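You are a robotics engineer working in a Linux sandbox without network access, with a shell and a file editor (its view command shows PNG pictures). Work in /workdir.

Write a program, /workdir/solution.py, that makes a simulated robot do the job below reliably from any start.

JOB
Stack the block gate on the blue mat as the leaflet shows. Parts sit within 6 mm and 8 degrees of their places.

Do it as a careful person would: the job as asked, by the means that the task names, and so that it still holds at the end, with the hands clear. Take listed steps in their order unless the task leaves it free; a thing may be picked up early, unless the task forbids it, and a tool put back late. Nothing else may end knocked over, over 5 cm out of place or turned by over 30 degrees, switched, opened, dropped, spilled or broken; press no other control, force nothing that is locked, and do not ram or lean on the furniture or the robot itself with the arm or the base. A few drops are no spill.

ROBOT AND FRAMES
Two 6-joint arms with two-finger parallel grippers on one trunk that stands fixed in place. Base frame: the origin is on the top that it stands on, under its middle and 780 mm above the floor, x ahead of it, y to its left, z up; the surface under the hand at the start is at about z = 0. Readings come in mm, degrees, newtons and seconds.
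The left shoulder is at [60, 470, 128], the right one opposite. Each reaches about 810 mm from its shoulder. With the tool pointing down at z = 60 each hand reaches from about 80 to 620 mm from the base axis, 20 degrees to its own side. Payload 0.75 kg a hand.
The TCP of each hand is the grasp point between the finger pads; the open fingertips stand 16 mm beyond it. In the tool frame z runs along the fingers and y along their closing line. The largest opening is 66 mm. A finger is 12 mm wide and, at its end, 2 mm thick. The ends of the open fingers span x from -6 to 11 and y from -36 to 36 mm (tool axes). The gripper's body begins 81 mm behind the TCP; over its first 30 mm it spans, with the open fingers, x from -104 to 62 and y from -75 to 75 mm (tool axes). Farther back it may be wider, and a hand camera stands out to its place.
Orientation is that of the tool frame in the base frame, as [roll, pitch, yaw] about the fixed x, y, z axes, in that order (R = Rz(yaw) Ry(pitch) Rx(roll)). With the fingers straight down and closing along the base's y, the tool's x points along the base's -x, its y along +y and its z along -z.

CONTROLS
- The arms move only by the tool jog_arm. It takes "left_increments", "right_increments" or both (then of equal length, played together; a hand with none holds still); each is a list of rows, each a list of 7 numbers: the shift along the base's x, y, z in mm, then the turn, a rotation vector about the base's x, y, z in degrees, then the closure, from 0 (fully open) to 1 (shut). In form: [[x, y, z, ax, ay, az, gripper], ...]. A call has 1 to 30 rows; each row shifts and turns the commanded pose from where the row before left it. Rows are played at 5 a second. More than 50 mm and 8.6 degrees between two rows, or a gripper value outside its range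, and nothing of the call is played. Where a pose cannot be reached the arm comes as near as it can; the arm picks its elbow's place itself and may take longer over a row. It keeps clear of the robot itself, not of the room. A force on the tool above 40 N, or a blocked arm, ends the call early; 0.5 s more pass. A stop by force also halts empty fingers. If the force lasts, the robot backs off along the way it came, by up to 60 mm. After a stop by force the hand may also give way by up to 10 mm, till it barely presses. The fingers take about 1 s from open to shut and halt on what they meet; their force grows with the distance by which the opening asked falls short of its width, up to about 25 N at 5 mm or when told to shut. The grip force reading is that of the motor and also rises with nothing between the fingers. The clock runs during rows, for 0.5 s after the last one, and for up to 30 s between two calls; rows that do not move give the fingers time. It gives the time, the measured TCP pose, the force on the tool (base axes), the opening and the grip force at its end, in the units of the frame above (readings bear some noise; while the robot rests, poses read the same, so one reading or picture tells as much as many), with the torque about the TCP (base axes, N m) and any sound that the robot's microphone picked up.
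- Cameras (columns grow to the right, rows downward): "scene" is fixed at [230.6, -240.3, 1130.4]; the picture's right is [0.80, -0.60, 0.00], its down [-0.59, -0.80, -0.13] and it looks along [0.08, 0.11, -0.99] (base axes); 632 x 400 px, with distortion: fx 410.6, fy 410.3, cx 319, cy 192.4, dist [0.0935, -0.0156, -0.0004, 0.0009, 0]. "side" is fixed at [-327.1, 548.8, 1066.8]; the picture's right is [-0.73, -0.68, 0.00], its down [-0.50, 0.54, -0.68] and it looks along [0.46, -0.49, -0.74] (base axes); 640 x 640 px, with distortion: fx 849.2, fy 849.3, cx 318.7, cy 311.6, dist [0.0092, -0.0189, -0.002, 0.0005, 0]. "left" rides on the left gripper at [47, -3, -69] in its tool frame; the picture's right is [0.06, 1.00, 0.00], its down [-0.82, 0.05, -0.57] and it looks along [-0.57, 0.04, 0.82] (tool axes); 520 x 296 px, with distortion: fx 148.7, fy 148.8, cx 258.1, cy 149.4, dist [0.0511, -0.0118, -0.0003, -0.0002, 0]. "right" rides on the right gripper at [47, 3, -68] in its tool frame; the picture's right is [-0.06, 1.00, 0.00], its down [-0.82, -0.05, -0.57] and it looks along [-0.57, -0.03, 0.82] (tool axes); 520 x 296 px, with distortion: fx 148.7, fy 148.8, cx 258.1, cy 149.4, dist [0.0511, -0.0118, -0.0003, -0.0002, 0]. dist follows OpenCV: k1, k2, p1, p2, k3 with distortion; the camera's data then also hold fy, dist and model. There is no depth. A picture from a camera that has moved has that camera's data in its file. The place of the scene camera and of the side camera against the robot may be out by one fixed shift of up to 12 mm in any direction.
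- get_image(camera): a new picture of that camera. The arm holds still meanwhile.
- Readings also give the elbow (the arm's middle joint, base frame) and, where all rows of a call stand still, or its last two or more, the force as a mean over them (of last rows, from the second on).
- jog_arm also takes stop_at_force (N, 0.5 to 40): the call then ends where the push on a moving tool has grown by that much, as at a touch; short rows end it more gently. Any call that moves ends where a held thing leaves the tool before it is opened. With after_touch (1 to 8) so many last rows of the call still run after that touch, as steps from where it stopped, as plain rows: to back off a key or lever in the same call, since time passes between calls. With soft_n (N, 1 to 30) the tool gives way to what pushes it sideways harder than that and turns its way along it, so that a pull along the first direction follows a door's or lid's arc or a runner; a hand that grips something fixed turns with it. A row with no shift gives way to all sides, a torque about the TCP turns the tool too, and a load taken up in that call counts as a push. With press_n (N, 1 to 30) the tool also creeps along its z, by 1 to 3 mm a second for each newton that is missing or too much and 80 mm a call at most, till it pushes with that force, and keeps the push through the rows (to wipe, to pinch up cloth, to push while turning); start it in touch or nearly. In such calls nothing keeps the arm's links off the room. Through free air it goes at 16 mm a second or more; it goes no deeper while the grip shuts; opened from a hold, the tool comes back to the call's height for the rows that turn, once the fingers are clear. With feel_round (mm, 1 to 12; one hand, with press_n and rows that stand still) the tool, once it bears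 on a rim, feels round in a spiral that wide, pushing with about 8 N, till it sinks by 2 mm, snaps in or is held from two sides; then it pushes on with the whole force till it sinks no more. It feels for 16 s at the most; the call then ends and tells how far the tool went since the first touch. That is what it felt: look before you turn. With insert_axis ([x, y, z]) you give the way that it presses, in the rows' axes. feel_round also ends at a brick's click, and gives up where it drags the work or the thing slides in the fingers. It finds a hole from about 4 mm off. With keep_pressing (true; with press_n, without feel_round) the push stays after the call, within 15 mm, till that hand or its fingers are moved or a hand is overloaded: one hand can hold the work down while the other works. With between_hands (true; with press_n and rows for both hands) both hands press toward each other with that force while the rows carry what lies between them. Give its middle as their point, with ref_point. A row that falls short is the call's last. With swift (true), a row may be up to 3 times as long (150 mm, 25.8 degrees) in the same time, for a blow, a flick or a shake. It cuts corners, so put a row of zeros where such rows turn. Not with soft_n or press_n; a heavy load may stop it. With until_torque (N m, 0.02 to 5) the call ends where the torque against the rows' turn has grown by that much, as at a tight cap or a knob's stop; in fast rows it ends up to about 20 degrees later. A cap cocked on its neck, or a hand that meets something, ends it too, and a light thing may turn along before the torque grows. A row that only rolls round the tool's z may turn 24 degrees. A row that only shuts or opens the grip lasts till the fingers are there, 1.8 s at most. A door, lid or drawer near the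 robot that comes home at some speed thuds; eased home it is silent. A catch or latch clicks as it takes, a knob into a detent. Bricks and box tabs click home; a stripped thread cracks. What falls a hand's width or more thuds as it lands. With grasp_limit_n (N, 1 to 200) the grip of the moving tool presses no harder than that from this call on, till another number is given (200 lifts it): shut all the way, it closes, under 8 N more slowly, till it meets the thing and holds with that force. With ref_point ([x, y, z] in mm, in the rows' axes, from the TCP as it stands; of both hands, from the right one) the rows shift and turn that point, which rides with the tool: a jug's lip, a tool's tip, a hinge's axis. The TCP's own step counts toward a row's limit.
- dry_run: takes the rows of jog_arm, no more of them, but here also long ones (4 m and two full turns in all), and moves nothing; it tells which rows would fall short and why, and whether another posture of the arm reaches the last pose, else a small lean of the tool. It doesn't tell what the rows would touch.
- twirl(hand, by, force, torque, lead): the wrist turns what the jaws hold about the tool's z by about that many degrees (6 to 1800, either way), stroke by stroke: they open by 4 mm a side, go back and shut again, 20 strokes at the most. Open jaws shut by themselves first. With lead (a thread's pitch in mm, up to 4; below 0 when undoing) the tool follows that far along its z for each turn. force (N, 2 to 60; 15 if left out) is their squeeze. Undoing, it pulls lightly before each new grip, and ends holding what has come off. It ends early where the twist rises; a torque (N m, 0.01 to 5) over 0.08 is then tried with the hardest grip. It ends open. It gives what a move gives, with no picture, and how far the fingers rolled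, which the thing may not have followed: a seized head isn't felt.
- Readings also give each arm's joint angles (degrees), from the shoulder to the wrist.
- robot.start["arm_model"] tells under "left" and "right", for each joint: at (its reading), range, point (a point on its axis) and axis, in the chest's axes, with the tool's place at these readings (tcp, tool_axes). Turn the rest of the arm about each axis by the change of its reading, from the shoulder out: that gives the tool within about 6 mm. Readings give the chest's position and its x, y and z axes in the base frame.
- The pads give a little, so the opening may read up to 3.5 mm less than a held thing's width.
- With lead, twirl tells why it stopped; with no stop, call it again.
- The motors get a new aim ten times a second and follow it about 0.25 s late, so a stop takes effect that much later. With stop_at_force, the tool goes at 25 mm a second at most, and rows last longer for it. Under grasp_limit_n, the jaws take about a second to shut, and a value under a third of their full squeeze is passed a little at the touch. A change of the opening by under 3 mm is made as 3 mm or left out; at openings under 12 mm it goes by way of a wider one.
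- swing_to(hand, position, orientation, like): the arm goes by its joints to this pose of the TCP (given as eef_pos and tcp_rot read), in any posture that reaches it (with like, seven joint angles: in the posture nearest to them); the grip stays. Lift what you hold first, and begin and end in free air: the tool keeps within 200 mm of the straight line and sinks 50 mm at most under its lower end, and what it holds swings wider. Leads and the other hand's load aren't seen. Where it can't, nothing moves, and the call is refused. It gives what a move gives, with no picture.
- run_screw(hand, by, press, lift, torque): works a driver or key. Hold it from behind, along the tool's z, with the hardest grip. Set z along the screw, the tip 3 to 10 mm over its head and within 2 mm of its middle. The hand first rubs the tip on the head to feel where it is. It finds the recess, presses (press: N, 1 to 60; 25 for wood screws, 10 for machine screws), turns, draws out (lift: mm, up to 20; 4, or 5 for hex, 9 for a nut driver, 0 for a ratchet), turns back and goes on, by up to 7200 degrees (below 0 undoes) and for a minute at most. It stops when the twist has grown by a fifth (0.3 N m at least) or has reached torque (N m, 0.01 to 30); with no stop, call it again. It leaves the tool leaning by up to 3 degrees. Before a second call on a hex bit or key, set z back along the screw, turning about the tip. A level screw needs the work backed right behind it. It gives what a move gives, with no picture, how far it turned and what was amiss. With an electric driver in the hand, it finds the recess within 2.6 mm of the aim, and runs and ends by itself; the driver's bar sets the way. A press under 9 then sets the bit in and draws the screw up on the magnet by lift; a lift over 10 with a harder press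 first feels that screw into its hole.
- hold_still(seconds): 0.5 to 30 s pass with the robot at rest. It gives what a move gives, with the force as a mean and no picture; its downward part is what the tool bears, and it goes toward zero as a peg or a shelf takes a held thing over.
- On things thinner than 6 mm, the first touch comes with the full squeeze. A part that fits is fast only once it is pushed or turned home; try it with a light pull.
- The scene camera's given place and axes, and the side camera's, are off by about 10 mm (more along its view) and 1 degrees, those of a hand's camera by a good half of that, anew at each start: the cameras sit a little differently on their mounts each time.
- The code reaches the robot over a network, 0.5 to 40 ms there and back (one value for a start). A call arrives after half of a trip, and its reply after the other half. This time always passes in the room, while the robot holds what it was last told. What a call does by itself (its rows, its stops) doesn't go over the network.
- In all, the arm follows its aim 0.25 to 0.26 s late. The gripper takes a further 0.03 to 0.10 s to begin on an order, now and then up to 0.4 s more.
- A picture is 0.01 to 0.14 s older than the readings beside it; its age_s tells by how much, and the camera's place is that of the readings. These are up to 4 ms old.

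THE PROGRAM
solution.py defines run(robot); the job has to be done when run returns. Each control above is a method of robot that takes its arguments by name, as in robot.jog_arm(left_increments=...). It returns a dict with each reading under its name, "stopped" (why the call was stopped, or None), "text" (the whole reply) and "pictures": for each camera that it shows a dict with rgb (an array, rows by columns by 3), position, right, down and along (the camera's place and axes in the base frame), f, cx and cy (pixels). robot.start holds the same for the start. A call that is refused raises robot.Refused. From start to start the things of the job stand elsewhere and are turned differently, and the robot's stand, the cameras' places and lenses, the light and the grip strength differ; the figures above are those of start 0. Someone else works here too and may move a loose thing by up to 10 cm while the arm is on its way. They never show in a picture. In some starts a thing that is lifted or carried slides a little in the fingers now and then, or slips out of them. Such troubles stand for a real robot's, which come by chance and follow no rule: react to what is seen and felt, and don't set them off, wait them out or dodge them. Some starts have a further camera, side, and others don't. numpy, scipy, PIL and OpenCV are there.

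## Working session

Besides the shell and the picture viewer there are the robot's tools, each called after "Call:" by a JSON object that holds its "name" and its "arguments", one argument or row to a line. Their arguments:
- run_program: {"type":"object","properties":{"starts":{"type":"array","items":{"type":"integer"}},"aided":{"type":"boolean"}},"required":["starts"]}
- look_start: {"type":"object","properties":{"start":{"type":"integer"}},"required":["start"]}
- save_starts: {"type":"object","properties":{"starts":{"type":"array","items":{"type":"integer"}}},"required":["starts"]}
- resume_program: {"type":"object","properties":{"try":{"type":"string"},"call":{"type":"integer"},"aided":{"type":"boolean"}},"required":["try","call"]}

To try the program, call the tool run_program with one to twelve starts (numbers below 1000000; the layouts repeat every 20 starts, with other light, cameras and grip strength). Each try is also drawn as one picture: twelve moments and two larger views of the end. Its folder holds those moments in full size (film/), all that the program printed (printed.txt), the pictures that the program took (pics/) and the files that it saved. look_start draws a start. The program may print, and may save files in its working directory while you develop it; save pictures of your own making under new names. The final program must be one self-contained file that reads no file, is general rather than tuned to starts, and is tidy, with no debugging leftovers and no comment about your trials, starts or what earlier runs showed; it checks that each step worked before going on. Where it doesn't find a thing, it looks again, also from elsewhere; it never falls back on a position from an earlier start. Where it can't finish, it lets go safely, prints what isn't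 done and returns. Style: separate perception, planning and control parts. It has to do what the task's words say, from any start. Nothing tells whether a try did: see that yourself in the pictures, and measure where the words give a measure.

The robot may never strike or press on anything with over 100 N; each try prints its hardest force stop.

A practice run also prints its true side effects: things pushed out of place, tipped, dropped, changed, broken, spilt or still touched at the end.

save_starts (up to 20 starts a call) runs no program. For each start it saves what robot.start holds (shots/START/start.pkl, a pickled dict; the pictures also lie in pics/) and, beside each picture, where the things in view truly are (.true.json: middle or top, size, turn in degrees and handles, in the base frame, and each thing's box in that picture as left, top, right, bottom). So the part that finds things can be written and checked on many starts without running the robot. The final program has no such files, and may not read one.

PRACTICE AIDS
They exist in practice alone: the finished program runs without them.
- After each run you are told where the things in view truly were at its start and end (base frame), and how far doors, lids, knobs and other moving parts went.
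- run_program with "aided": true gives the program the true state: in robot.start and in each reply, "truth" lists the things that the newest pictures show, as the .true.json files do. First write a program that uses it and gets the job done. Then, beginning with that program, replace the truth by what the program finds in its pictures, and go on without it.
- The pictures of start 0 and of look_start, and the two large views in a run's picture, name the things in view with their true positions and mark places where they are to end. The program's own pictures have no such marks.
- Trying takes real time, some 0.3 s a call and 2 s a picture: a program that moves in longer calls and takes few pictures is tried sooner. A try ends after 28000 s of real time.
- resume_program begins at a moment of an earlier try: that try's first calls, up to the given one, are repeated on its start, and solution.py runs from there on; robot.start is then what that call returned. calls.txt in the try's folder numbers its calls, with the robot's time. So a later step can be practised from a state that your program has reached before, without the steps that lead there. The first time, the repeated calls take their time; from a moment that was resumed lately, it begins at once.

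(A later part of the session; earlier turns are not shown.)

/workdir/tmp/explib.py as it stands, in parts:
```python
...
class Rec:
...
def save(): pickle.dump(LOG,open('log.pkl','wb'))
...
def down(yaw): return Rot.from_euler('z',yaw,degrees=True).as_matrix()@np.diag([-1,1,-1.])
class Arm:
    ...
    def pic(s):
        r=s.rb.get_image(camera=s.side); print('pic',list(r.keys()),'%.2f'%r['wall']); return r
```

View /workdir/tmp/a.png

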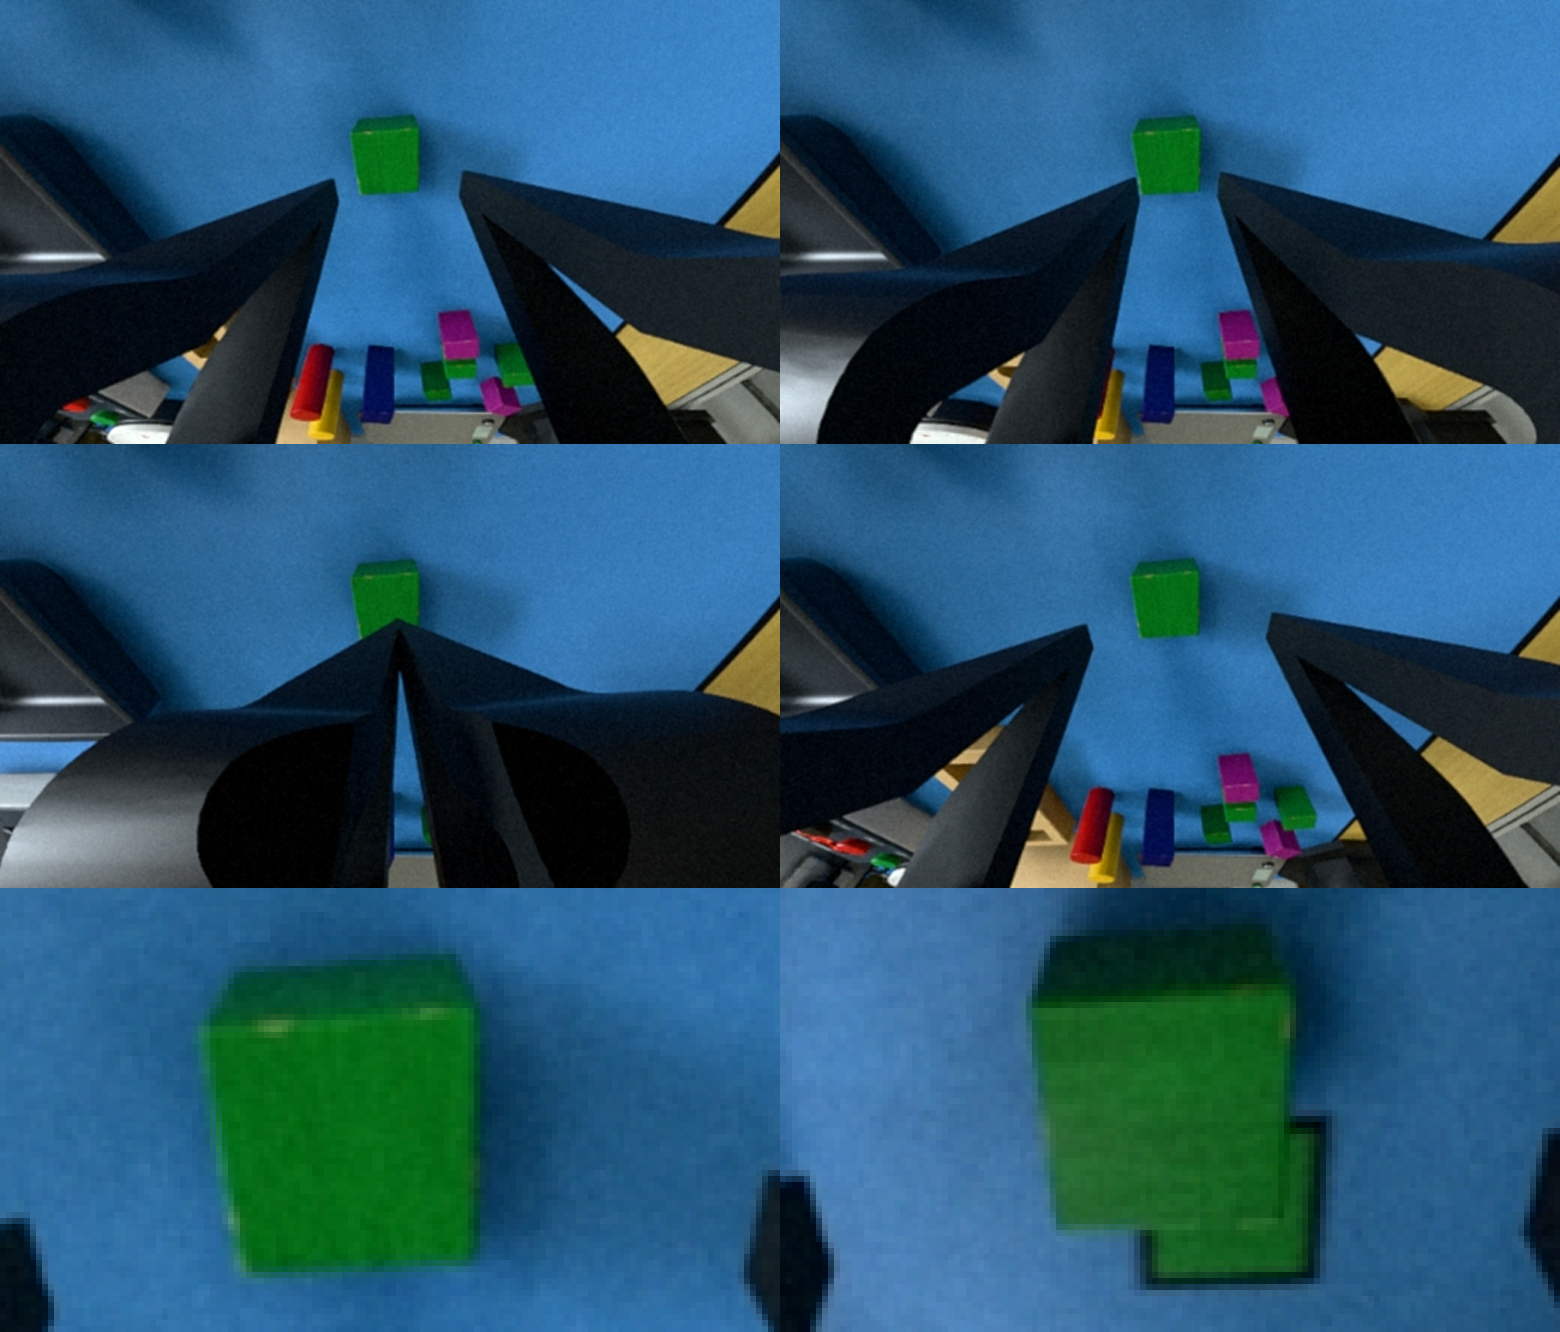

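```bash
cd /workdir; cat tmp/explib.py > solution.py; cat >> solution.py <<'E'
def both(rb,A,B,pa,Ra,pb,Rb):
    st=[]
    for s,p,R in((A,pa,Ra),(B,pb,Rb)):
        st.append((np.array(p,float)-s.p,Rot.from_matrix(R@s.R.T).as_rotvec(degrees=True)))
    n=int(max(1,*[np.ceil(np.linalg.norm(d)/40) for d,w in st],*[np.ceil(np.linalg.norm(w)/8) for d,w in st]))
    rows=[[[*map(float,d/n),*map(float,w/n),0]]*n for d,w in st]
    r=rb.jog_arm(left_increments=rows[0],right_increments=rows[1])
    A.p,A.R,B.p,B.R=np.array(pa,float),Ra,np.array(pb,float),Rb
    r['cmds']={'left':(A.p,A.R),'right':(B.p,B.R)}
    print(r['t'],r['stopped'],r['left_eef_pos']-A.p,r['right_eef_pos']-B.p,r['wall'])
def run(robot):
    rb=Rec(robot)
    try:
        A=Arm(rb,'left');B=Arm(rb,'right')
        print(time.time())
        for s,p in((A,[280,260,240]),(B,[400,-300,240])):
            r=rb.swing_to(hand=s.side,position=p,orientation=[180,0,180]);print(r['text'],r['wall'])
            s.p=np.array(p,float);s.R=down(0);r['cmds']={s.side:(s.p,s.R)}
        rb.get_image(camera='scene');A.pic();B.pic()
        Ls=[(260,250,160,-40),(250,240,110,-90),(200,200,110,-130),(320,280,130,-60),(300,200,110,0),(200,300,110,40),(310,40,200,-90),(310,0,100,-90),(310,50,100,-50),(280,220,200,-90),(250,250,240,-90),(250,250,240,-40),(250,250,120,-40)]
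        Rs=[(480,-330,160,0),(520,-220,120,40),(420,-160,130,90),(400,-330,110,60),(280,-330,110,90),(300,-380,110,20),(450,-330,200,-30),(560,-330,110,10),(400,-200,200,50),(310,-40,200,90),(310,0,100,90),(310,-50,100,50),(310,40,140,100)]
        for a,b in zip(Ls,Rs):
            both(rb,A,B,a[:3],down(a[3]),b[:3],down(b[3]));A.pic();B.pic()
        print(time.time())
    finally: save()
E
```

```text
(no output)
```

Call:
{"name": "run_program", "arguments": {
  "starts": [1,3,6,11,12,15],
  "aided": true
}}

```text
start 1: the program ran to its end; ended at 30 s after 44 calls; force stops 0; side effects: none; picture: runs/004_start1/film.png
truly, at the start (base frame, mm): green block middle [312.0, 31.0, 15.0], turned 177.0 degrees; purple block middle [462.0, -328.0, 15.0], turned 151.0 degrees; purple block middle [396.0, -315.0, 15.0], turned -161.0 degrees; green block middle [321.0, 212.0, 15.0], turned -153.0 degrees; green block middle [532.0, -323.0, 15.0], turned 177.0 degrees; long blue block middle [511.0, -160.0, 30.0], turned -155.0 degrees; long blue block middle [340.0, 278.0, 30.0], turned 159.0 degrees; long blue block middle [374.0, -174.0, 30.0], turned -144.0 degrees; long red block middle [318.0, -335.0, 15.0], turned -166.0 degrees; long red block middle [436.0, -171.0, 15.0], turned -157.0 degrees; green block middle [265.0, 254.0, 15.0], turned -178.0 degrees; purple block middle [267.0, 210.0, 15.0], turned -176.0 degrees; purple block middle [165.0, 309.0, 15.0], turned -143.0 degrees; green block middle [170.0, 251.0, 15.0], turned -174.0 degrees; orange block middle [400.0, -446.0, 15.0], turned -179.0 degrees; orange block middle [500.0, -446.0, 15.0], turned 179.0 degrees
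truly, at the end (base frame, mm): green block middle [312.0, 31.0, 15.0], turned 177.0 degrees; purple block middle [462.0, -328.0, 15.0], turned 151.0 degrees; purple block middle [396.0, -315.0, 15.0], turned -161.0 degrees; green block middle [321.0, 212.0, 15.0], turned -153.0 degrees; green block middle [532.0, -323.0, 15.0], turned 177.0 degrees; long blue block middle [511.0, -160.0, 30.0], turned -155.0 degrees; long blue block middle [340.0, 278.0, 30.0], turned 159.0 degrees; long blue block middle [374.0, -174.0, 30.0], turned -144.0 degrees; long red block middle [318.0, -335.0, 15.0], turned -166.0 degrees; long red block middle [436.0, -171.0, 15.0], turned -157.0 degrees; green block middle [265.0, 254.0, 15.0], turned -178.0 degrees; purple block middle [267.0, 210.0, 15.0], turned -176.0 degrees; purple block middle [165.0, 309.0, 15.0], turned -143.0 degrees; green block middle [170.0, 251.0, 15.0], turned -174.0 degrees; round peg middle [415.0, 235.0, 30.0], turned 180.0 degrees; round peg middle [415.0, 300.0, 30.0], turned 180.0 degrees
truly, parts that move: block scale tare button slides from 0 (shut) to 2 (open) mm: -0 at the start, -0 to -0 on the way, -0 at the end
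, 'taken', 'truth', 'pictures', 'wall'] 1.35
pic ['stopped', 'text', 'taken', 'truth', 'pictures', 'wall'] 0.94
6.5 None [ 0.3  1.1 -0.3] [-2.2 -1.8 -6.4] 3.94112491607666
pic ['stopped', 'text', 'taken', 'truth', 'pictures', 'wall'] 1.91
pic ['stopped', 'text', 'taken', 'truth', 'pictures', 'wall'] 1.23
8.4 None [-0.6  4.9 -3.3] [  0.4  -2.1 -16.6] 3.8467562198638916
pic ['stopped', 'text', 'taken', 'truth', 'pictures', 'wall'] 1.72
pic ['stopped', 'text', 'taken', 'truth', 'pictures', 'wall'] 1.49
10.8 None [-3.   3.2 -3.5] [-2.3 -1.6 -9.6] 4.556687355041504
pic ['stopped', 'text', 'taken', 'truth', 'pictures', 'wall'] 1.51
pic ['stopped', 'text', 'taken', 'truth', 'pictures', 'wall'] 1.13
13.1 None [-2.8  5.9 -4.5] [ 2.3  0.3 -5.2] 4.145888328552246
pic ['stopped', 'text', 'taken', 'truth', 'pictures', 'wall'] 1.03
pic ['stopped', 'text', 'taken', 'truth', 'pictures', 'wall'] 0.98
15.4 None [ 0.5 -1.  -3.8] [-0.3  0.4 -4.1] 4.1589484214782715
pic ['stopped', 'text', 'taken', 'truth', 'pictures', 'wall'] 2.22
pic ['stopped', 'text', 'taken', 'truth', 'pictures', 'wall'] 0.87
19.4 None [ 0.7  1.  -6.1] [-4.4 -1.8 -5.9] 6.993849277496338
pic ['stopped', 'text', 'taken', 'truth', 'pictures', 'wall'] 1.35
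pic ['stopped', 'text', 'taken', 'truth', 'pictures', 'wall'] 0.99
21.1 None [ 0.   1.1 -5.1] [ -6.4  -4.5 -10.1] 2.930501937866211
pic ['stopped', 'text', 'taken', 'truth', 'pictures', 'wall'] 1.71
pic ['stopped', 'text', 'taken', 'truth', 'pictures', 'wall'] 0.82
22.8 None [ -0.7   1.9 -16.8] [  3.1   0.6 -16.9] 2.134809732437134
pic ['stopped', 'text', 'taken', 'truth', 'pictures', 'wall'] 1.09
pic ['stopped', 'text', 'taken', 'truth', 'pictures', 'wall'] 0.86
24.5 None [ 3.4 -0.2 -6.2] [-5.5  1.1 -5.8] 1.9510555267333984
pic ['stopped', 'text', 'taken', 'truth', 'pictures', 'wall'] 0.93
pic ['stopped', 'text', 'taken', 'truth', 'pictures', 'wall'] 0.89
25.7 None [ 2.9 -1.3 -5. ] [-3.4 -2.4 -0.7] 1.9988501071929932
pic ['stopped', 'text', 'taken', 'truth', 'pictures', 'wall'] 1.12
pic ['stopped', 'text', 'taken', 'truth', 'pictures', 'wall'] 0.77
27.6 None [ 1.4 -0.8 -5.4] [ -3.5  -0.8 -17.3] 3.424471616744995
pic ['stopped', 'text', 'taken', 'truth', 'pictures', 'wall'] 1.62
pic ['stopped', 'text', 'taken', 'truth', 'pictures', 'wall'] 0.79
29.6 None [-0.4  1.   0.4] [-1.5 -0.8 -6.4] 3.3647944927215576
pic ['stopped', 'text', 'taken', 'truth', 'pictures', 'wall'] 1.05
pic ['stopped', 'text', 'taken', 'truth', 'pictures', 'wall'] 0.85
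1798059998.2315404

start 3: the program ran to its end; ended at 29 s after 44 calls; force stops 0; side effects: none; picture: runs/004_start3/film.png
truly, at the start (base frame, mm): green block middle [277.0, 16.0, 15.0], turned 169.0 degrees; purple block middle [434.0, -328.0, 15.0], turned 170.0 degrees; purple block middle [467.0, -261.0, 15.0], turned 165.0 degrees; green block middle [280.0, 311.0, 15.0], turned -179.0 degrees; green block middle [513.0, -365.0, 15.0], turned -155.0 degrees; long blue block middle [585.0, -256.0, 30.0], turned -150.0 degrees; long blue block middle [321.0, 239.0, 30.0], turned 174.0 degrees; long blue block middle [379.0, -105.0, 30.0], turned -155.0 degrees; long red block middle [301.0, -435.0, 15.0], turned -148.0 degrees; long red block middle [372.0, -336.0, 15.0], turned -155.0 degrees; green block middle [263.0, 243.0, 15.0], turned 174.0 degrees; purple block middle [259.0, 199.0, 15.0], turned 176.0 degrees; purple block middle [205.0, 320.0, 15.0], turned 171.0 degrees; green block middle [190.0, 231.0, 15.0], turned -161.0 degrees; long orange block middle [301.0, -152.0, 15.0], turned -179.0 degrees; round peg middle [415.0, 235.0, 30.0], turned 180.0 degrees
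truly, at the end (base frame, mm): green block middle [277.0, 16.0, 15.0], turned 169.0 degrees; purple block middle [434.0, -328.0, 15.0], turned 170.0 degrees; purple block middle [467.0, -261.0, 15.0], turned 165.0 degrees; green block middle [280.0, 311.0, 15.0], turned -179.0 degrees; green block middle [513.0, -365.0, 15.0], turned -155.0 degrees; long blue block middle [585.0, -256.0, 30.0], turned -150.0 degrees; long blue block middle [321.0, 239.0, 30.0], turned 174.0 degrees; long blue block middle [379.0, -105.0, 30.0], turned -155.0 degrees; long red block middle [301.0, -435.0, 15.0], turned -148.0 degrees; long red block middle [372.0, -336.0, 15.0], turned -155.0 degrees; green block middle [263.0, 243.0, 15.0], turned 174.0 degrees; purple block middle [259.0, 199.0, 15.0], turned 176.0 degrees; purple block middle [205.0, 320.0, 15.0], turned 171.0 degrees; green block middle [190.0, 231.0, 15.0], turned -161.0 degrees; round peg middle [415.0, 235.0, 30.0], turned 180.0 degrees; round peg middle [415.0, 300.0, 30.0], turned 180.0 degrees
truly, parts that move: block scale tare button slides from 0 (shut) to 2 (open) mm: -0 at the start, -0 to -0 on the way, -0 at the end
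ext', 'taken', 'truth', 'pictures', 'wall'] 1.17
pic ['stopped', 'text', 'taken', 'truth', 'pictures', 'wall'] 0.98
6.3 None [-0.2  0.6  0.7] [-4.1 -1.6 -8. ] 3.9475953578948975
pic ['stopped', 'text', 'taken', 'truth', 'pictures', 'wall'] 1.56
pic ['stopped', 'text', 'taken', 'truth', 'pictures', 'wall'] 1.05
8.3 None [-1.7  3.9 -4. ] [ -0.5   0.1 -16.6] 4.074322938919067
pic ['stopped', 'text', 'taken', 'truth', 'pictures', 'wall'] 2.81
pic ['stopped', 'text', 'taken', 'truth', 'pictures', 'wall'] 1.65
10.6 None [-3.1  1.8 -5.1] [ -1.2   0.4 -10.5] 4.868625640869141
pic ['stopped', 'text', 'taken', 'truth', 'pictures', 'wall'] 1.46
pic ['stopped', 'text', 'taken', 'truth', 'pictures', 'wall'] 1.34
13.1 None [-4.1  4.4 -5.4] [-0.3 -1.  -4.2] 4.676176071166992
pic ['stopped', 'text', 'taken', 'truth', 'pictures', 'wall'] 1.20
pic ['stopped', 'text', 'taken', 'truth', 'pictures', 'wall'] 1.20
15.4 None [ 2.  -1.1 -2. ] [-2.4 -0.2 -4. ] 4.717801094055176
pic ['stopped', 'text', 'taken', 'truth', 'pictures', 'wall'] 1.96
pic ['stopped', 'text', 'taken', 'truth', 'pictures', 'wall'] 1.13
19.4 None [ 1.7  2.4 -7.9] [-4.2 -1.6 -6.8] 7.270787000656128
pic ['stopped', 'text', 'taken', 'truth', 'pictures', 'wall'] 1.74
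pic ['stopped', 'text', 'taken', 'truth', 'pictures', 'wall'] 1.35
20.9 None [ 0.6  3.1 -3.6] [-6.6 -0.4 -8.3] 3.0542030334472656
pic ['stopped', 'text', 'taken', 'truth', 'pictures', 'wall'] 2.18
pic ['stopped', 'text', 'taken', 'truth', 'pictures', 'wall'] 1.05
22.7 None [ -0.7   0.7 -16.3] [  0.9  -0.9 -16.2] 3.4577322006225586
pic ['stopped', 'text', 'taken', 'truth', 'pictures', 'wall'] 1.23
pic ['stopped', 'text', 'taken', 'truth', 'pictures', 'wall'] 1.02
24.2 None [ 2.1 -2.1 -8. ] [-1.3 -2.7 -6.8] 3.1118357181549072
pic ['stopped', 'text', 'taken', 'truth', 'pictures', 'wall'] 1.21
pic ['stopped', 'text', 'taken', 'truth', 'pictures', 'wall'] 1.18
25.4 None [ 3.2 -2.2 -6.3] [-1.2 -3.6 -4. ] 2.137728691101074
pic ['stopped', 'text', 'taken', 'truth', 'pictures', 'wall'] 1.22
pic ['stopped', 'text', 'taken', 'truth', 'pictures', 'wall'] 0.92
27.4 None [ 1.9 -0.2 -5.3] [ -1.4  -2.7 -15.8] 3.481367349624634
pic ['stopped', 'text', 'taken', 'truth', 'pictures', 'wall'] 2.16
pic ['stopped', 'text', 'taken', 'truth', 'pictures', 'wall'] 0.91
29.4 None [0.  0.5 0.1] [-0.3 -1.9 -8.9] 3.701144218444824
pic ['stopped', 'text', 'taken', 'truth', 'pictures', 'wall'] 1.13
pic ['stopped', 'text', 'taken', 'truth', 'pictures', 'wall'] 1.29
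1798059965.428986

start 6: the program ran to its end; ended at 30 s after 44 calls; force stops 0; side effects: none; picture: runs/004_start6/film.png
truly, at the start (base frame, mm): green block middle [308.0, 13.0, 15.0], turned 174.0 degrees; purple block middle [447.0, -380.0, 15.0], turned 180.0 degrees; purple block middle [336.0, -218.0, 15.0], turned 180.0 degrees; green block middle [358.0, 312.0, 15.0], turned 153.0 degrees; green block middle [544.0, -362.0, 15.0], turned 172.0 degrees; long blue block middle [610.0, -206.0, 30.0], turned 173.0 degrees; long blue block middle [201.0, 180.0, 30.0], turned 177.0 degrees; long blue block middle [498.0, -197.0, 30.0], turned -174.0 degrees; long red block middle [381.0, -320.0, 15.0], turned 143.0 degrees; long red block middle [278.0, -272.0, 15.0], turned -177.0 degrees; green block middle [276.0, 239.0, 15.0], turned 178.0 degrees; purple block middle [275.0, 194.0, 15.0], turned -180.0 degrees; purple block middle [191.0, 313.0, 15.0], turned -150.0 degrees; green block middle [183.0, 240.0, 15.0], turned -175.0 degrees; long orange block middle [301.0, -152.0, 15.0], turned -179.0 degrees; round peg middle [415.0, 300.0, 30.0], turned 180.0 degrees
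truly, at the end (base frame, mm): green block middle [308.0, 13.0, 15.0], turned 174.0 degrees; purple block middle [447.0, -380.0, 15.0], turned 180.0 degrees; purple block middle [336.0, -218.0, 15.0], turned 180.0 degrees; green block middle [358.0, 312.0, 15.0], turned 153.0 degrees; green block middle [544.0, -362.0, 15.0], turned 172.0 degrees; long blue block middle [610.0, -206.0, 30.0], turned 173.0 degrees; long blue block middle [201.0, 180.0, 30.0], turned 177.0 degrees; long blue block middle [498.0, -197.0, 30.0], turned -174.0 degrees; long red block middle [381.0, -320.0, 15.0], turned 143.0 degrees; long red block middle [278.0, -272.0, 15.0], turned -177.0 degrees; green block middle [276.0, 239.0, 15.0], turned 178.0 degrees; purple block middle [275.0, 194.0, 15.0], turned -180.0 degrees; purple block middle [191.0, 313.0, 15.0], turned -150.0 degrees; green block middle [183.0, 240.0, 15.0], turned -175.0 degrees; round peg middle [415.0, 235.0, 30.0], turned 180.0 degrees; round peg middle [415.0, 300.0, 30.0], turned 180.0 degrees
truly, parts that move: block scale tare button slides from 0 (shut) to 2 (open) mm: -0 at the start, -0 to -0 on the way, -0 at the end
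t', 'taken', 'truth', 'pictures', 'wall'] 1.09
pic ['stopped', 'text', 'taken', 'truth', 'pictures', 'wall'] 1.13
6.5 None [ 0.5  2.2 -0.7] [-1.7 -1.2 -7.5] 4.072062969207764
pic ['stopped', 'text', 'taken', 'truth', 'pictures', 'wall'] 1.08
pic ['stopped', 'text', 'taken', 'truth', 'pictures', 'wall'] 1.37
8.5 None [-1.2  5.  -5.3] [ -0.5  -1.  -16.8] 3.981152296066284
pic ['stopped', 'text', 'taken', 'truth', 'pictures', 'wall'] 2.41
pic ['stopped', 'text', 'taken', 'truth', 'pictures', 'wall'] 1.70
10.9 None [-2.2  2.4 -6. ] [ -1.2   1.9 -10.4] 4.327783584594727
pic ['stopped', 'text', 'taken', 'truth', 'pictures', 'wall'] 1.27
pic ['stopped', 'text', 'taken', 'truth', 'pictures', 'wall'] 0.93
13.1 None [-2.3  4.6 -5.1] [-0.9  0.3 -3.6] 4.098248720169067
pic ['stopped', 'text', 'taken', 'truth', 'pictures', 'wall'] 1.26
pic ['stopped', 'text', 'taken', 'truth', 'pictures', 'wall'] 1.14
15.6 None [ 3.5 -1.4 -3.3] [-1.4  0.2 -3.5] 4.214269399642944
pic ['stopped', 'text', 'taken', 'truth', 'pictures', 'wall'] 1.86
pic ['stopped', 'text', 'taken', 'truth', 'pictures', 'wall'] 0.88
19.6 None [ 1.2  1.6 -7.6] [-3.  -0.8 -5.4] 6.907283306121826
pic ['stopped', 'text', 'taken', 'truth', 'pictures', 'wall'] 1.19
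pic ['stopped', 'text', 'taken', 'truth', 'pictures', 'wall'] 1.50
21.2 None [ 0.7  4.  -5.6] [-3.  -5.  -9.5] 2.901815176010132
pic ['stopped', 'text', 'taken', 'truth', 'pictures', 'wall'] 1.62
pic ['stopped', 'text', 'taken', 'truth', 'pictures', 'wall'] 0.81
23.1 None [ -1.1   1.1 -16.5] [  0.6   2.4 -14.6] 3.2555482387542725
pic ['stopped', 'text', 'taken', 'truth', 'pictures', 'wall'] 1.06
pic ['stopped', 'text', 'taken', 'truth', 'pictures', 'wall'] 0.88
24.7 None [ 1.5 -4.1 -8.4] [-4.9 -0.1 -9.2] 1.8114700317382812
pic ['stopped', 'text', 'taken', 'truth', 'pictures', 'wall'] 1.11
pic ['stopped', 'text', 'taken', 'truth', 'pictures', 'wall'] 0.95
25.9 None [ 1.5 -0.6 -7.2] [ 0.3 -1.6 -2.2] 1.3829472064971924
pic ['stopped', 'text', 'taken', 'truth', 'pictures', 'wall'] 1.14
pic ['stopped', 'text', 'taken', 'truth', 'pictures', 'wall'] 0.80
27.9 None [ 0.5  0.6 -6.7] [ -3.   -1.6 -16.7] 3.1632370948791504
pic ['stopped', 'text', 'taken', 'truth', 'pictures', 'wall'] 1.59
pic ['stopped', 'text', 'taken', 'truth', 'pictures', 'wall'] 0.80
30.0 None [ 0.7 -0.4 -1.9] [-0.1 -2.  -8.9] 3.427396535873413
pic ['stopped', 'text', 'taken', 'truth', 'pictures', 'wall'] 0.97
pic ['stopped', 'text', 'taken', 'truth', 'pictures', 'wall'] 0.88
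1798059992.82797

start 11: the program ran to its end; ended at 29 s after 44 calls; force stops 0; side effects: none; picture: runs/004_start11/film.png
truly, at the start (base frame, mm): green block middle [319.0, -5.0, 15.0], turned 175.0 degrees; purple block middle [495.0, -283.0, 15.0], turned -158.0 degrees; purple block middle [385.0, -343.0, 15.0], turned 179.0 degrees; green block middle [310.0, 317.0, 15.0], turned 176.0 degrees; green block middle [530.0, -368.0, 15.0], turned 162.0 degrees; long blue block middle [458.0, -108.0, 30.0], turned 178.0 degrees; long blue block middle [356.0, 226.0, 30.0], turned -161.0 degrees; long blue block middle [387.0, -118.0, 30.0], turned -142.0 degrees; long red block middle [264.0, -388.0, 15.0], turned -148.0 degrees; long red block middle [302.0, -267.0, 15.0], turned 169.0 degrees; green block middle [279.0, 219.0, 15.0], turned -180.0 degrees; purple block middle [280.0, 175.0, 15.0], turned -178.0 degrees; purple block middle [209.0, 194.0, 15.0], turned -163.0 degrees; green block middle [168.0, 273.0, 15.0], turned 157.0 degrees; round peg middle [415.0, 235.0, 30.0], turned 180.0 degrees; round peg middle [415.0, 300.0, 30.0], turned 180.0 degrees
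truly, at the end (base frame, mm): green block middle [319.0, -5.0, 15.0], turned 175.0 degrees; purple block middle [495.0, -283.0, 15.0], turned -158.0 degrees; purple block middle [385.0, -343.0, 15.0], turned 179.0 degrees; green block middle [310.0, 317.0, 15.0], turned 176.0 degrees; green block middle [530.0, -368.0, 15.0], turned 162.0 degrees; long blue block middle [458.0, -108.0, 30.0], turned 178.0 degrees; long blue block middle [356.0, 226.0, 30.0], turned -161.0 degrees; long blue block middle [387.0, -118.0, 30.0], turned -142.0 degrees; long red block middle [264.0, -388.0, 15.0], turned -148.0 degrees; long red block middle [302.0, -267.0, 15.0], turned 169.0 degrees; green block middle [279.0, 219.0, 15.0], turned -180.0 degrees; purple block middle [280.0, 175.0, 15.0], turned -178.0 degrees; purple block middle [209.0, 194.0, 15.0], turned -163.0 degrees; green block middle [168.0, 273.0, 15.0], turned 157.0 degrees; round peg middle [415.0, 235.0, 30.0], turned 180.0 degrees; round peg middle [415.0, 300.0, 30.0], turned 180.0 degrees
truly, parts that move: block scale tare button slides from 0 (shut) to 2 (open) mm: -0 at the start, -0 to -0 on the way, -0 at the end
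text', 'taken', 'truth', 'pictures', 'wall'] 1.29
pic ['stopped', 'text', 'taken', 'truth', 'pictures', 'wall'] 1.01
6.0 None [ 0.5  2.3 -0.8] [-2.9 -1.8 -8.6] 3.821171522140503
pic ['stopped', 'text', 'taken', 'truth', 'pictures', 'wall'] 1.16
pic ['stopped', 'text', 'taken', 'truth', 'pictures', 'wall'] 1.00
7.9 None [-0.5  4.6 -3.4] [ -1.3   0.4 -15.3] 3.956615686416626
pic ['stopped', 'text', 'taken', 'truth', 'pictures', 'wall'] 1.81
pic ['stopped', 'text', 'taken', 'truth', 'pictures', 'wall'] 1.46
10.2 None [-3.2  3.6 -5.4] [-1.1  1.1 -9.1] 4.585881233215332
pic ['stopped', 'text', 'taken', 'truth', 'pictures', 'wall'] 1.29
pic ['stopped', 'text', 'taken', 'truth', 'pictures', 'wall'] 1.12
12.4 None [-2.9  5.5 -4.8] [ 1.4 -1.3 -3.1] 4.450136184692383
pic ['stopped', 'text', 'taken', 'truth', 'pictures', 'wall'] 1.17
pic ['stopped', 'text', 'taken', 'truth', 'pictures', 'wall'] 1.10
14.7 None [ 0.4  0.  -3.2] [-1.   0.  -3.5] 4.344131708145142
pic ['stopped', 'text', 'taken', 'truth', 'pictures', 'wall'] 1.77
pic ['stopped', 'text', 'taken', 'truth', 'pictures', 'wall'] 0.99
18.7 None [ 1.1  2.3 -8.3] [-4.3 -1.7 -6.7] 7.566018581390381
pic ['stopped', 'text', 'taken', 'truth', 'pictures', 'wall'] 1.03
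pic ['stopped', 'text', 'taken', 'truth', 'pictures', 'wall'] 1.13
20.2 None [-0.2  3.  -5.4] [-6.5 -3.3 -8.2] 2.940885543823242
pic ['stopped', 'text', 'taken', 'truth', 'pictures', 'wall'] 1.79
pic ['stopped', 'text', 'taken', 'truth', 'pictures', 'wall'] 1.09
22.1 None [ -1.2   2.3 -18. ] [  0.    1.8 -13.4] 3.588184356689453
pic ['stopped', 'text', 'taken', 'truth', 'pictures', 'wall'] 1.24
pic ['stopped', 'text', 'taken', 'truth', 'pictures', 'wall'] 1.32
23.7 None [ 1.  -1.6 -7.8] [-2.1 -2.8 -9.7] 3.043956995010376
pic ['stopped', 'text', 'taken', 'truth', 'pictures', 'wall'] 1.13
pic ['stopped', 'text', 'taken', 'truth', 'pictures', 'wall'] 1.21
24.8 None [ 1.8 -0.9 -4.8] [-1.6 -3.6 -3.3] 2.126181125640869
pic ['stopped', 'text', 'taken', 'truth', 'pictures', 'wall'] 1.22
pic ['stopped', 'text', 'taken', 'truth', 'pictures', 'wall'] 1.35
26.7 None [ 1.6 -0.6 -4.9] [ -1.7  -2.1 -16.3] 3.4159576892852783
pic ['stopped', 'text', 'taken', 'truth', 'pictures', 'wall'] 1.68
pic ['stopped', 'text', 'taken', 'truth', 'pictures', 'wall'] 1.06
28.7 None [ 0.2  0.6 -0.4] [-0.6 -0.6 -8.1] 3.4184234142303467
pic ['stopped', 'text', 'taken', 'truth', 'pictures', 'wall'] 1.24
pic ['stopped', 'text', 'taken', 'truth', 'pictures', 'wall'] 1.43
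1798059958.7427006

start 12: the program ran to its end; ended at 30 s after 44 calls; force stops 0; side effects: none; picture: runs/004_start12/film.png
truly, at the start (base frame, mm): green block middle [293.0, -2.0, 15.0], turned 175.0 degrees; purple block middle [406.0, -345.0, 15.0], turned -170.0 degrees; purple block middle [379.0, -229.0, 15.0], turned 163.0 degrees; green block middle [286.0, 328.0, 15.0], turned -151.0 degrees; green block middle [540.0, -349.0, 15.0], turned -170.0 degrees; long blue block middle [561.0, -130.0, 30.0], turned -162.0 degrees; long blue block middle [341.0, 209.0, 30.0], turned 152.0 degrees; long blue block middle [467.0, -151.0, 30.0], turned -138.0 degrees; long red block middle [300.0, -409.0, 15.0], turned -171.0 degrees; long red block middle [351.0, -318.0, 15.0], turned 170.0 degrees; green block middle [255.0, 222.0, 15.0], turned 180.0 degrees; purple block middle [255.0, 177.0, 15.0], turned -178.0 degrees; purple block middle [265.0, 273.0, 15.0], turned 164.0 degrees; green block middle [164.0, 181.0, 15.0], turned -178.0 degrees; round peg middle [415.0, 300.0, 30.0], turned 180.0 degrees; block box lid middle [498.0, 450.0, 72.0], turned to -0.0 degrees (shut 0.0, open 104.0)
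truly, at the end (base frame, mm): green block middle [293.0, -2.0, 15.0], turned 175.0 degrees; purple block middle [406.0, -345.0, 15.0], turned -170.0 degrees; purple block middle [379.0, -229.0, 15.0], turned 163.0 degrees; green block middle [286.0, 328.0, 15.0], turned -151.0 degrees; green block middle [540.0, -349.0, 15.0], turned -170.0 degrees; long blue block middle [561.0, -130.0, 30.0], turned -162.0 degrees; long blue block middle [341.0, 209.0, 30.0], turned 152.0 degrees; long blue block middle [467.0, -151.0, 30.0], turned -138.0 degrees; long red block middle [300.0, -409.0, 15.0], turned -171.0 degrees; long red block middle [351.0, -318.0, 15.0], turned 170.0 degrees; green block middle [255.0, 222.0, 15.0], turned 180.0 degrees; purple block middle [255.0, 177.0, 15.0], turned -178.0 degrees; purple block middle [265.0, 273.0, 15.0], turned 164.0 degrees; green block middle [164.0, 181.0, 15.0], turned -178.0 degrees; round peg middle [415.0, 235.0, 30.0], turned 180.0 degrees; round peg middle [415.0, 300.0, 30.0], turned 180.0 degrees
truly, parts that move: block box lid turns from 0 (shut) to 104 (open) degrees: -0 at the start, -0 to -0 on the way, -0 at the end; block scale tare button slides from 0 (shut) to 2 (open) mm: -0 at the start, -0 to -0 on the way, -0 at the end
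t', 'taken', 'truth', 'pictures', 'wall'] 1.40
pic ['stopped', 'text', 'taken', 'truth', 'pictures', 'wall'] 1.07
6.1 None [0.7 2.1 0.2] [-2.9 -2.3 -8. ] 3.5788309574127197
pic ['stopped', 'text', 'taken', 'truth', 'pictures', 'wall'] 1.88
pic ['stopped', 'text', 'taken', 'truth', 'pictures', 'wall'] 1.03
8.2 None [ 1.4  5.6 -5.4] [ -0.6  -1.4 -17.9] 4.124037027359009
pic ['stopped', 'text', 'taken', 'truth', 'pictures', 'wall'] 2.88
pic ['stopped', 'text', 'taken', 'truth', 'pictures', 'wall'] 1.82
10.6 None [-2.8  1.4 -5.6] [ 0.8  0.4 -9.5] 4.734976530075073
pic ['stopped', 'text', 'taken', 'truth', 'pictures', 'wall'] 1.47
pic ['stopped', 'text', 'taken', 'truth', 'pictures', 'wall'] 1.33
12.8 None [-1.6  3.5 -3.9] [ 1.8 -0.5 -3.7] 4.361802339553833
pic ['stopped', 'text', 'taken', 'truth', 'pictures', 'wall'] 1.16
pic ['stopped', 'text', 'taken', 'truth', 'pictures', 'wall'] 1.23
15.3 None [ 1.6  0.5 -4.2] [-1.4 -0.3 -4.6] 4.789443016052246
pic ['stopped', 'text', 'taken', 'truth', 'pictures', 'wall'] 2.14
pic ['stopped', 'text', 'taken', 'truth', 'pictures', 'wall'] 1.22
19.3 None [ 2.1  3.  -7.5] [-4.1 -0.4 -6. ] 6.98821759223938
pic ['stopped', 'text', 'taken', 'truth', 'pictures', 'wall'] 1.23
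pic ['stopped', 'text', 'taken', 'truth', 'pictures', 'wall'] 1.25
20.9 None [ 0.7  2.1 -1.8] [-6.2 -0.4 -8.7] 3.0039429664611816
pic ['stopped', 'text', 'taken', 'truth', 'pictures', 'wall'] 1.87
pic ['stopped', 'text', 'taken', 'truth', 'pictures', 'wall'] 1.29
22.7 None [ -3.1   1.5 -16. ] [ -0.6   1.2 -15.5] 3.2435977458953857
pic ['stopped', 'text', 'taken', 'truth', 'pictures', 'wall'] 1.18
pic ['stopped', 'text', 'taken', 'truth', 'pictures', 'wall'] 1.23
24.5 None [  4.2  -0.9 -10.3] [-2.  -1.9 -6.6] 3.3706307411193848
pic ['stopped', 'text', 'taken', 'truth', 'pictures', 'wall'] 1.27
pic ['stopped', 'text', 'taken', 'truth', 'pictures', 'wall'] 1.25
25.7 None [ 3.2  0.1 -7.7] [-0.5 -4.3 -0.1] 2.065418243408203
pic ['stopped', 'text', 'taken', 'truth', 'pictures', 'wall'] 1.27
pic ['stopped', 'text', 'taken', 'truth', 'pictures', 'wall'] 0.85
27.6 None [ 0.6  0.1 -7.2] [ -3.6  -1.9 -18. ] 3.2818055152893066
pic ['stopped', 'text', 'taken', 'truth', 'pictures', 'wall'] 1.83
pic ['stopped', 'text', 'taken', 'truth', 'pictures', 'wall'] 1.01
29.7 None [ 1.1 -0.1  0.3] [-0.1 -3.6 -7.8] 3.6107327938079834
pic ['stopped', 'text', 'taken', 'truth', 'pictures', 'wall'] 1.20
pic ['stopped', 'text', 'taken', 'truth', 'pictures', 'wall'] 0.95
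1798059963.9316156

start 15: the program ran to its end; ended at 30 s after 44 calls; force stops 0; side effects: none; picture: runs/004_start15/film.png
truly, at the start (base frame, mm): green block middle [272.0, 2.0, 15.0], turned 170.0 degrees; purple block middle [479.0, -233.0, 15.0], turned -161.0 degrees; purple block middle [410.0, -313.0, 15.0], turned 159.0 degrees; green block middle [326.0, 311.0, 15.0], turned 179.0 degrees; green block middle [532.0, -348.0, 15.0], turned 178.0 degrees; long blue block middle [480.0, -174.0, 30.0], turned 144.0 degrees; long blue block middle [324.0, 261.0, 30.0], turned -171.0 degrees; long blue block middle [423.0, -156.0, 30.0], turned -127.0 degrees; long red block middle [335.0, -346.0, 15.0], turned -155.0 degrees; long red block middle [238.0, -315.0, 15.0], turned 150.0 degrees; green block middle [255.0, 229.0, 15.0], turned 174.0 degrees; purple block middle [252.0, 184.0, 15.0], turned 176.0 degrees; purple block middle [191.0, 168.0, 15.0], turned -179.0 degrees; green block middle [259.0, 294.0, 15.0], turned -154.0 degrees; round peg middle [415.0, 235.0, 30.0], turned -180.0 degrees; long orange block middle [301.0, -152.0, 15.0], turned -179.0 degrees
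truly, at the end (base frame, mm): green block middle [272.0, 2.0, 15.0], turned 170.0 degrees; purple block middle [479.0, -233.0, 15.0], turned -161.0 degrees; purple block middle [410.0, -313.0, 15.0], turned 159.0 degrees; green block middle [326.0, 311.0, 15.0], turned 179.0 degrees; green block middle [532.0, -348.0, 15.0], turned 178.0 degrees; long blue block middle [480.0, -174.0, 30.0], turned 144.0 degrees; long blue block middle [324.0, 261.0, 30.0], turned -171.0 degrees; long blue block middle [423.0, -156.0, 30.0], turned -127.0 degrees; long red block middle [335.0, -346.0, 15.0], turned -155.0 degrees; long red block middle [238.0, -315.0, 15.0], turned 150.0 degrees; green block middle [255.0, 229.0, 15.0], turned 174.0 degrees; purple block middle [252.0, 184.0, 15.0], turned 176.0 degrees; purple block middle [191.0, 168.0, 15.0], turned -179.0 degrees; green block middle [259.0, 294.0, 15.0], turned -154.0 degrees; round peg middle [415.0, 235.0, 30.0], turned -180.0 degrees; round peg middle [415.0, 300.0, 30.0], turned -180.0 degrees
truly, parts that move: block scale tare button slides from 0 (shut) to 2 (open) mm: -0 at the start, -0 to -0 on the way, -0 at the end
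ext', 'taken', 'truth', 'pictures', 'wall'] 1.35
pic ['stopped', 'text', 'taken', 'truth', 'pictures', 'wall'] 1.09
6.9 None [ 0.3  1.3 -0.1] [-3.1 -1.7 -8.1] 4.183712959289551
pic ['stopped', 'text', 'taken', 'truth', 'pictures', 'wall'] 1.66
pic ['stopped', 'text', 'taken', 'truth', 'pictures', 'wall'] 0.99
8.9 None [-0.5  5.  -3.6] [ -1.6  -0.6 -16. ] 4.123000144958496
pic ['stopped', 'text', 'taken', 'truth', 'pictures', 'wall'] 2.05
pic ['stopped', 'text', 'taken', 'truth', 'pictures', 'wall'] 1.57
11.2 None [-3.8  2.6 -5.1] [-1.4  0.7 -9.4] 4.726511716842651
pic ['stopped', 'text', 'taken', 'truth', 'pictures', 'wall'] 1.28
pic ['stopped', 'text', 'taken', 'truth', 'pictures', 'wall'] 1.19
13.4 None [-3.2  5.4 -5.2] [ 0.2 -0.9 -3.7] 4.341462135314941
pic ['stopped', 'text', 'taken', 'truth', 'pictures', 'wall'] 1.16
pic ['stopped', 'text', 'taken', 'truth', 'pictures', 'wall'] 1.26
15.7 None [ 1.9 -0.2 -3.5] [-1.6  0.3 -4.1] 4.508995532989502
pic ['stopped', 'text', 'taken', 'truth', 'pictures', 'wall'] 2.27
pic ['stopped', 'text', 'taken', 'truth', 'pictures', 'wall'] 0.90
19.7 None [ 0.2  3.4 -8.4] [-2.7 -1.4 -6.5] 7.318903207778931
pic ['stopped', 'text', 'taken', 'truth', 'pictures', 'wall'] 1.52
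pic ['stopped', 'text', 'taken', 'truth', 'pictures', 'wall'] 1.46
21.4 None [ 1.2  3.  -5.7] [-4.6 -1.8 -7.7] 3.3398730754852295
pic ['stopped', 'text', 'taken', 'truth', 'pictures', 'wall'] 2.13
pic ['stopped', 'text', 'taken', 'truth', 'pictures', 'wall'] 0.92
23.1 None [  0.    0.2 -16.9] [  1.1   0.9 -13.9] 3.529188394546509
pic ['stopped', 'text', 'taken', 'truth', 'pictures', 'wall'] 1.20
pic ['stopped', 'text', 'taken', 'truth', 'pictures', 'wall'] 1.08
24.7 None [ 2.2 -2.1 -7.2] [-3.  -1.5 -7.4] 3.070577383041382
pic ['stopped', 'text', 'taken', 'truth', 'pictures', 'wall'] 1.07
pic ['stopped', 'text', 'taken', 'truth', 'pictures', 'wall'] 1.02
25.9 None [ 3.4 -1.1 -5.8] [-1.1 -2.7 -3.4] 2.3134961128234863
pic ['stopped', 'text', 'taken', 'truth', 'pictures', 'wall'] 1.37
pic ['stopped', 'text', 'taken', 'truth', 'pictures', 'wall'] 0.91
27.8 None [ 2.2 -0.5 -5.5] [ -2.6  -1.8 -16.8] 3.4995601177215576
pic ['stopped', 'text', 'taken', 'truth', 'pictures', 'wall'] 2.31
pic ['stopped', 'text', 'taken', 'truth', 'pictures', 'wall'] 0.94
29.9 None [ 1.   0.3 -0.5] [-1.1 -1.6 -7. ] 3.633345127105713
pic ['stopped', 'text', 'taken', 'truth', 'pictures', 'wall'] 1.23
pic ['stopped', 'text', 'taken', 'truth', 'pictures', 'wall'] 1.01
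1798059966.4404967
```

```bash
cd /workdir; ls runs; for d in runs/*/printed.txt; do grep -E '^17[0-9]{8}' $d; done; grep -v ^pic runs/004*/printed.txt | cut -c1-200 | head -80
```

```text
002_start9
003_start0
004_start1
004_start11
004_start12
004_start15
004_start3
004_start6
1798059910.651421
1798059998.2315404
1798059866.820656
1798059958.7427006
1798059868.6602695
1798059963.9316156
1798059869.1508515
1798059966.4404967
1798059868.0983286
1798059965.428986
1798059905.6840398
1798059992.82797
runs/004_start1/printed.txt:1798059910.651421
runs/004_start1/printed.txt:t: 1.2
runs/004_start1/printed.txt:left_eef_pos: [280.9, 258.8, 234.1]
runs/004_start1/printed.txt:left_tcp_rot: [179.1, -0.9, 179.9]
runs/004_start1/printed.txt:left_contact_force: [6.7, -6.1, 4.0]
runs/004_start1/printed.txt:left_wrist_torque: [0.24, 0.08, 0.04]
runs/004_start1/printed.txt:left_grip_width: 66.1
runs/004_start1/printed.txt:left_grip_force: 0.0
runs/004_start1/printed.txt:left_joint angles: [43.7, -9.3, 0.0, 99.4, 0.0, 91.3, 43.6]
runs/004_start1/printed.txt:left_elbow: [66.9, 463.0, 434.0]
runs/004_start1/printed.txt:right_eef_pos: [393.6, -611.6, 207.2]
runs/004_start1/printed.txt:right_tcp_rot: [179.5, -1.6, 179.8]
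runs/004_start1/printed.txt:right_contact_force: [-0.3, 0.2, -0.2]
runs/004_start1/printed.txt:right_wrist_torque: [0.06, -0.09, 0.02]
runs/004_start1/printed.txt:right_grip_width: 66.1
runs/004_start1/printed.txt:right_grip_force: 0.1
runs/004_start1/printed.txt:right_joint angles: [-22.9, 1.8, 0.0, 91.8, -0.2, 88.0, -22.7]
runs/004_start1/printed.txt:right_elbow: [123.1, -497.1, 425.9]
runs/004_start1/printed.txt:chest position: [0.0, -0.1, 127.9]
runs/004_start1/printed.txt:chest axes: [[1.0, 0.0, 0.0], [0.0, 1.0, 0.0], [0.0, 0.0, 1.0]] 2.6499295234680176
runs/004_start1/printed.txt:t: 2.9
runs/004_start1/printed.txt:left_eef_pos: [280.6, 259.1, 233.6]
runs/004_start1/printed.txt:left_tcp_rot: [179.1, -0.9, 179.9]
runs/004_start1/printed.txt:left_contact_force: [7.3, -6.9, 4.2]
runs/004_start1/printed.txt:left_wrist_torque: [0.22, 0.16, -0.02]
runs/004_start1/printed.txt:left_grip_width: 66.1
runs/004_start1/printed.txt:left_grip_force: 0.1
runs/004_start1/printed.txt:left_joint angles: [43.7, -9.4, 0.0, 99.5, 0.0, 91.2, 43.6]
runs/004_start1/printed.txt:left_elbow: [66.9, 463.0, 434.0]
runs/004_start1/printed.txt:right_eef_pos: [398.2, -300.4, 234.0]
runs/004_start1/printed.txt:right_tcp_rot: [-179.9, -0.7, -179.9]
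runs/004_start1/printed.txt:right_contact_force: [-8.8, -4.7, -5.8]
runs/004_start1/printed.txt:right_wrist_torque: [0.23, -0.25, 0.06]
runs/004_start1/printed.txt:right_grip_width: 66.1
runs/004_start1/printed.txt:right_grip_force: 0.0
runs/004_start1/printed.txt:right_joint angles: [26.5, 4.1, 0.0, 83.8, 0.2, 92.7, 26.3]
runs/004_start1/printed.txt:right_elbow: [131.8, -433.9, 423.0]
runs/004_start1/printed.txt:chest position: [0.0, -0.1, 127.9]
runs/004_start1/printed.txt:chest axes: [[1.0, 0.0, 0.0], [0.0, 1.0, 0.0], [0.0, 0.0, 1.0]] 3.342582941055298
runs/004_start1/printed.txt:4.5 None [ 1.6  2.2 -1.1] [-5.1 -3.2 -7.3] 3.11997389793396
runs/004_start1/printed.txt:6.5 None [ 0.3  1.1 -0.3] [-2.2 -1.8 -6.4] 3.94112491607666
runs/004_start1/printed.txt:8.4 None [-0.6  4.9 -3.3] [  0.4  -2.1 -16.6] 3.8467562198638916
runs/004_start1/printed.txt:10.8 None [-3.   3.2 -3.5] [-2.3 -1.6 -9.6] 4.556687355041504
runs/004_start1/printed.txt:13.1 None [-2.8  5.9 -4.5] [ 2.3  0.3 -5.2] 4.145888328552246
runs/004_start1/printed.txt:15.4 None [ 0.5 -1.  -3.8] [-0.3  0.4 -4.1] 4.1589484214782715
runs/004_start1/printed.txt:19.4 None [ 0.7  1.  -6.1] [-4.4 -1.8 -5.9] 6.993849277496338
runs/004_start1/printed.txt:21.1 None [ 0.   1.1 -5.1] [ -6.4  -4.5 -10.1] 2.930501937866211
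runs/004_start1/printed.txt:22.8 None [ -0.7   1.9 -16.8] [  3.1   0.6 -16.9] 2.134809732437134
runs/004_start1/printed.txt:24.5 None [ 3.4 -0.2 -6.2] [-5.5  1.1 -5.8] 1.9510555267333984
runs/004_start1/printed.txt:25.7 None [ 2.9 -1.3 -5. ] [-3.4 -2.4 -0.7] 1.9988501071929932
runs/004_start1/printed.txt:27.6 None [ 1.4 -0.8 -5.4] [ -3.5  -0.8 -17.3] 3.424471616744995
runs/004_start1/printed.txt:29.6 None [-0.4  1.   0.4] [-1.5 -0.8 -6.4] 3.3647944927215576
runs/004_start1/printed.txt:1798059998.2315404
runs/004_start11/printed.txt:1798059866.820656
runs/004_start11/printed.txt:t: 0.9
runs/004_start11/printed.txt:left_eef_pos: [282.7, 258.9, 233.9]
runs/004_start11/printed.txt:left_tcp_rot: [179.3, -0.6, 179.9]
runs/004_start11/printed.txt:left_contact_force: [6.9, -5.5, 3.2]
runs/004_start11/printed.txt:left_wrist_torque: [-0.15, -0.24, -0.03]
runs/004_start11/printed.txt:left_grip_width: 66.1
runs/004_start11/printed.txt:left_grip_force: 0.1
runs/004_start11/printed.txt:left_joint angles: [43.5, -9.3, 0.0, 99.3, 0.0, 91.0, 43.4]
runs/004_start11/printed.txt:left_elbow: [66.8, 463.2, 434.0]
runs/004_start11/printed.txt:right_eef_pos: [348.8, -53.4, 217.9]
runs/004_start11/printed.txt:right_tcp_rot: [-179.3, -0.6, -179.8]
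runs/004_start11/printed.txt:right_contact_force: [7.6, 11.4, 7.1]
runs/004_start11/printed.txt:right_wrist_torque: [-0.32, 0.13, -0.02]
runs/004_start11/printed.txt:right_grip_width: 66.1
runs/004_start11/printed.txt:right_grip_force: 0.1
runs/004_start11/printed.txt:right_joint angles: [55.2, 34.8, 0.0, 40.2, 0.1, 105.9, 55.0]
runs/004_start11/printed.txt:right_elbow: [185.9, -289.1, 340.2]
runs/004_start11/printed.txt:chest position: [-0.1, 0.1, 127.7]
runs/004_start11/printed.txt:chest axes: [[1.0, 0.0, 0.0], [0.0, 1.0, 0.0], [0.0, 0.0, 1.0]] 2.148118495941162
runs/004_start11/printed.txt:t: 2.5
runs/004_start11/printed.txt:left_eef_pos: [282.2, 259.3, 233.5]
runs/004_start11/printed.txt:left_tcp_rot: [179.3, -0.7, 179.9]
runs/004_start11/printed.txt:left_contact_force: [6.0, -4.4, 0.9]
runs/004_start11/printed.txt:left_wrist_torque: [-0.12, -0.23, -0.03]
runs/004_start11/printed.txt:left_grip_width: 66.1
runs/004_start11/printed.txt:left_grip_force: 0.2
```

```bash
cd /workdir; python3 -c "
import cv2,numpy as np,pickle
g=[]
for s in (1,3,6,11,12,15):
    L=pickle.load(open(f'runs/004_start{s}/log.pkl','rb'))
    P=[list(r['pictures'].values())[0] for n,k,r in L if n=='get_image']
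    g.append(np.hstack([P[i]['rgb'][:,:,::-1] for i in (3,8,11)]))
cv2.imwrite('tmp/a.png',np.vstack(g))
"
```

```text
(no output)
```

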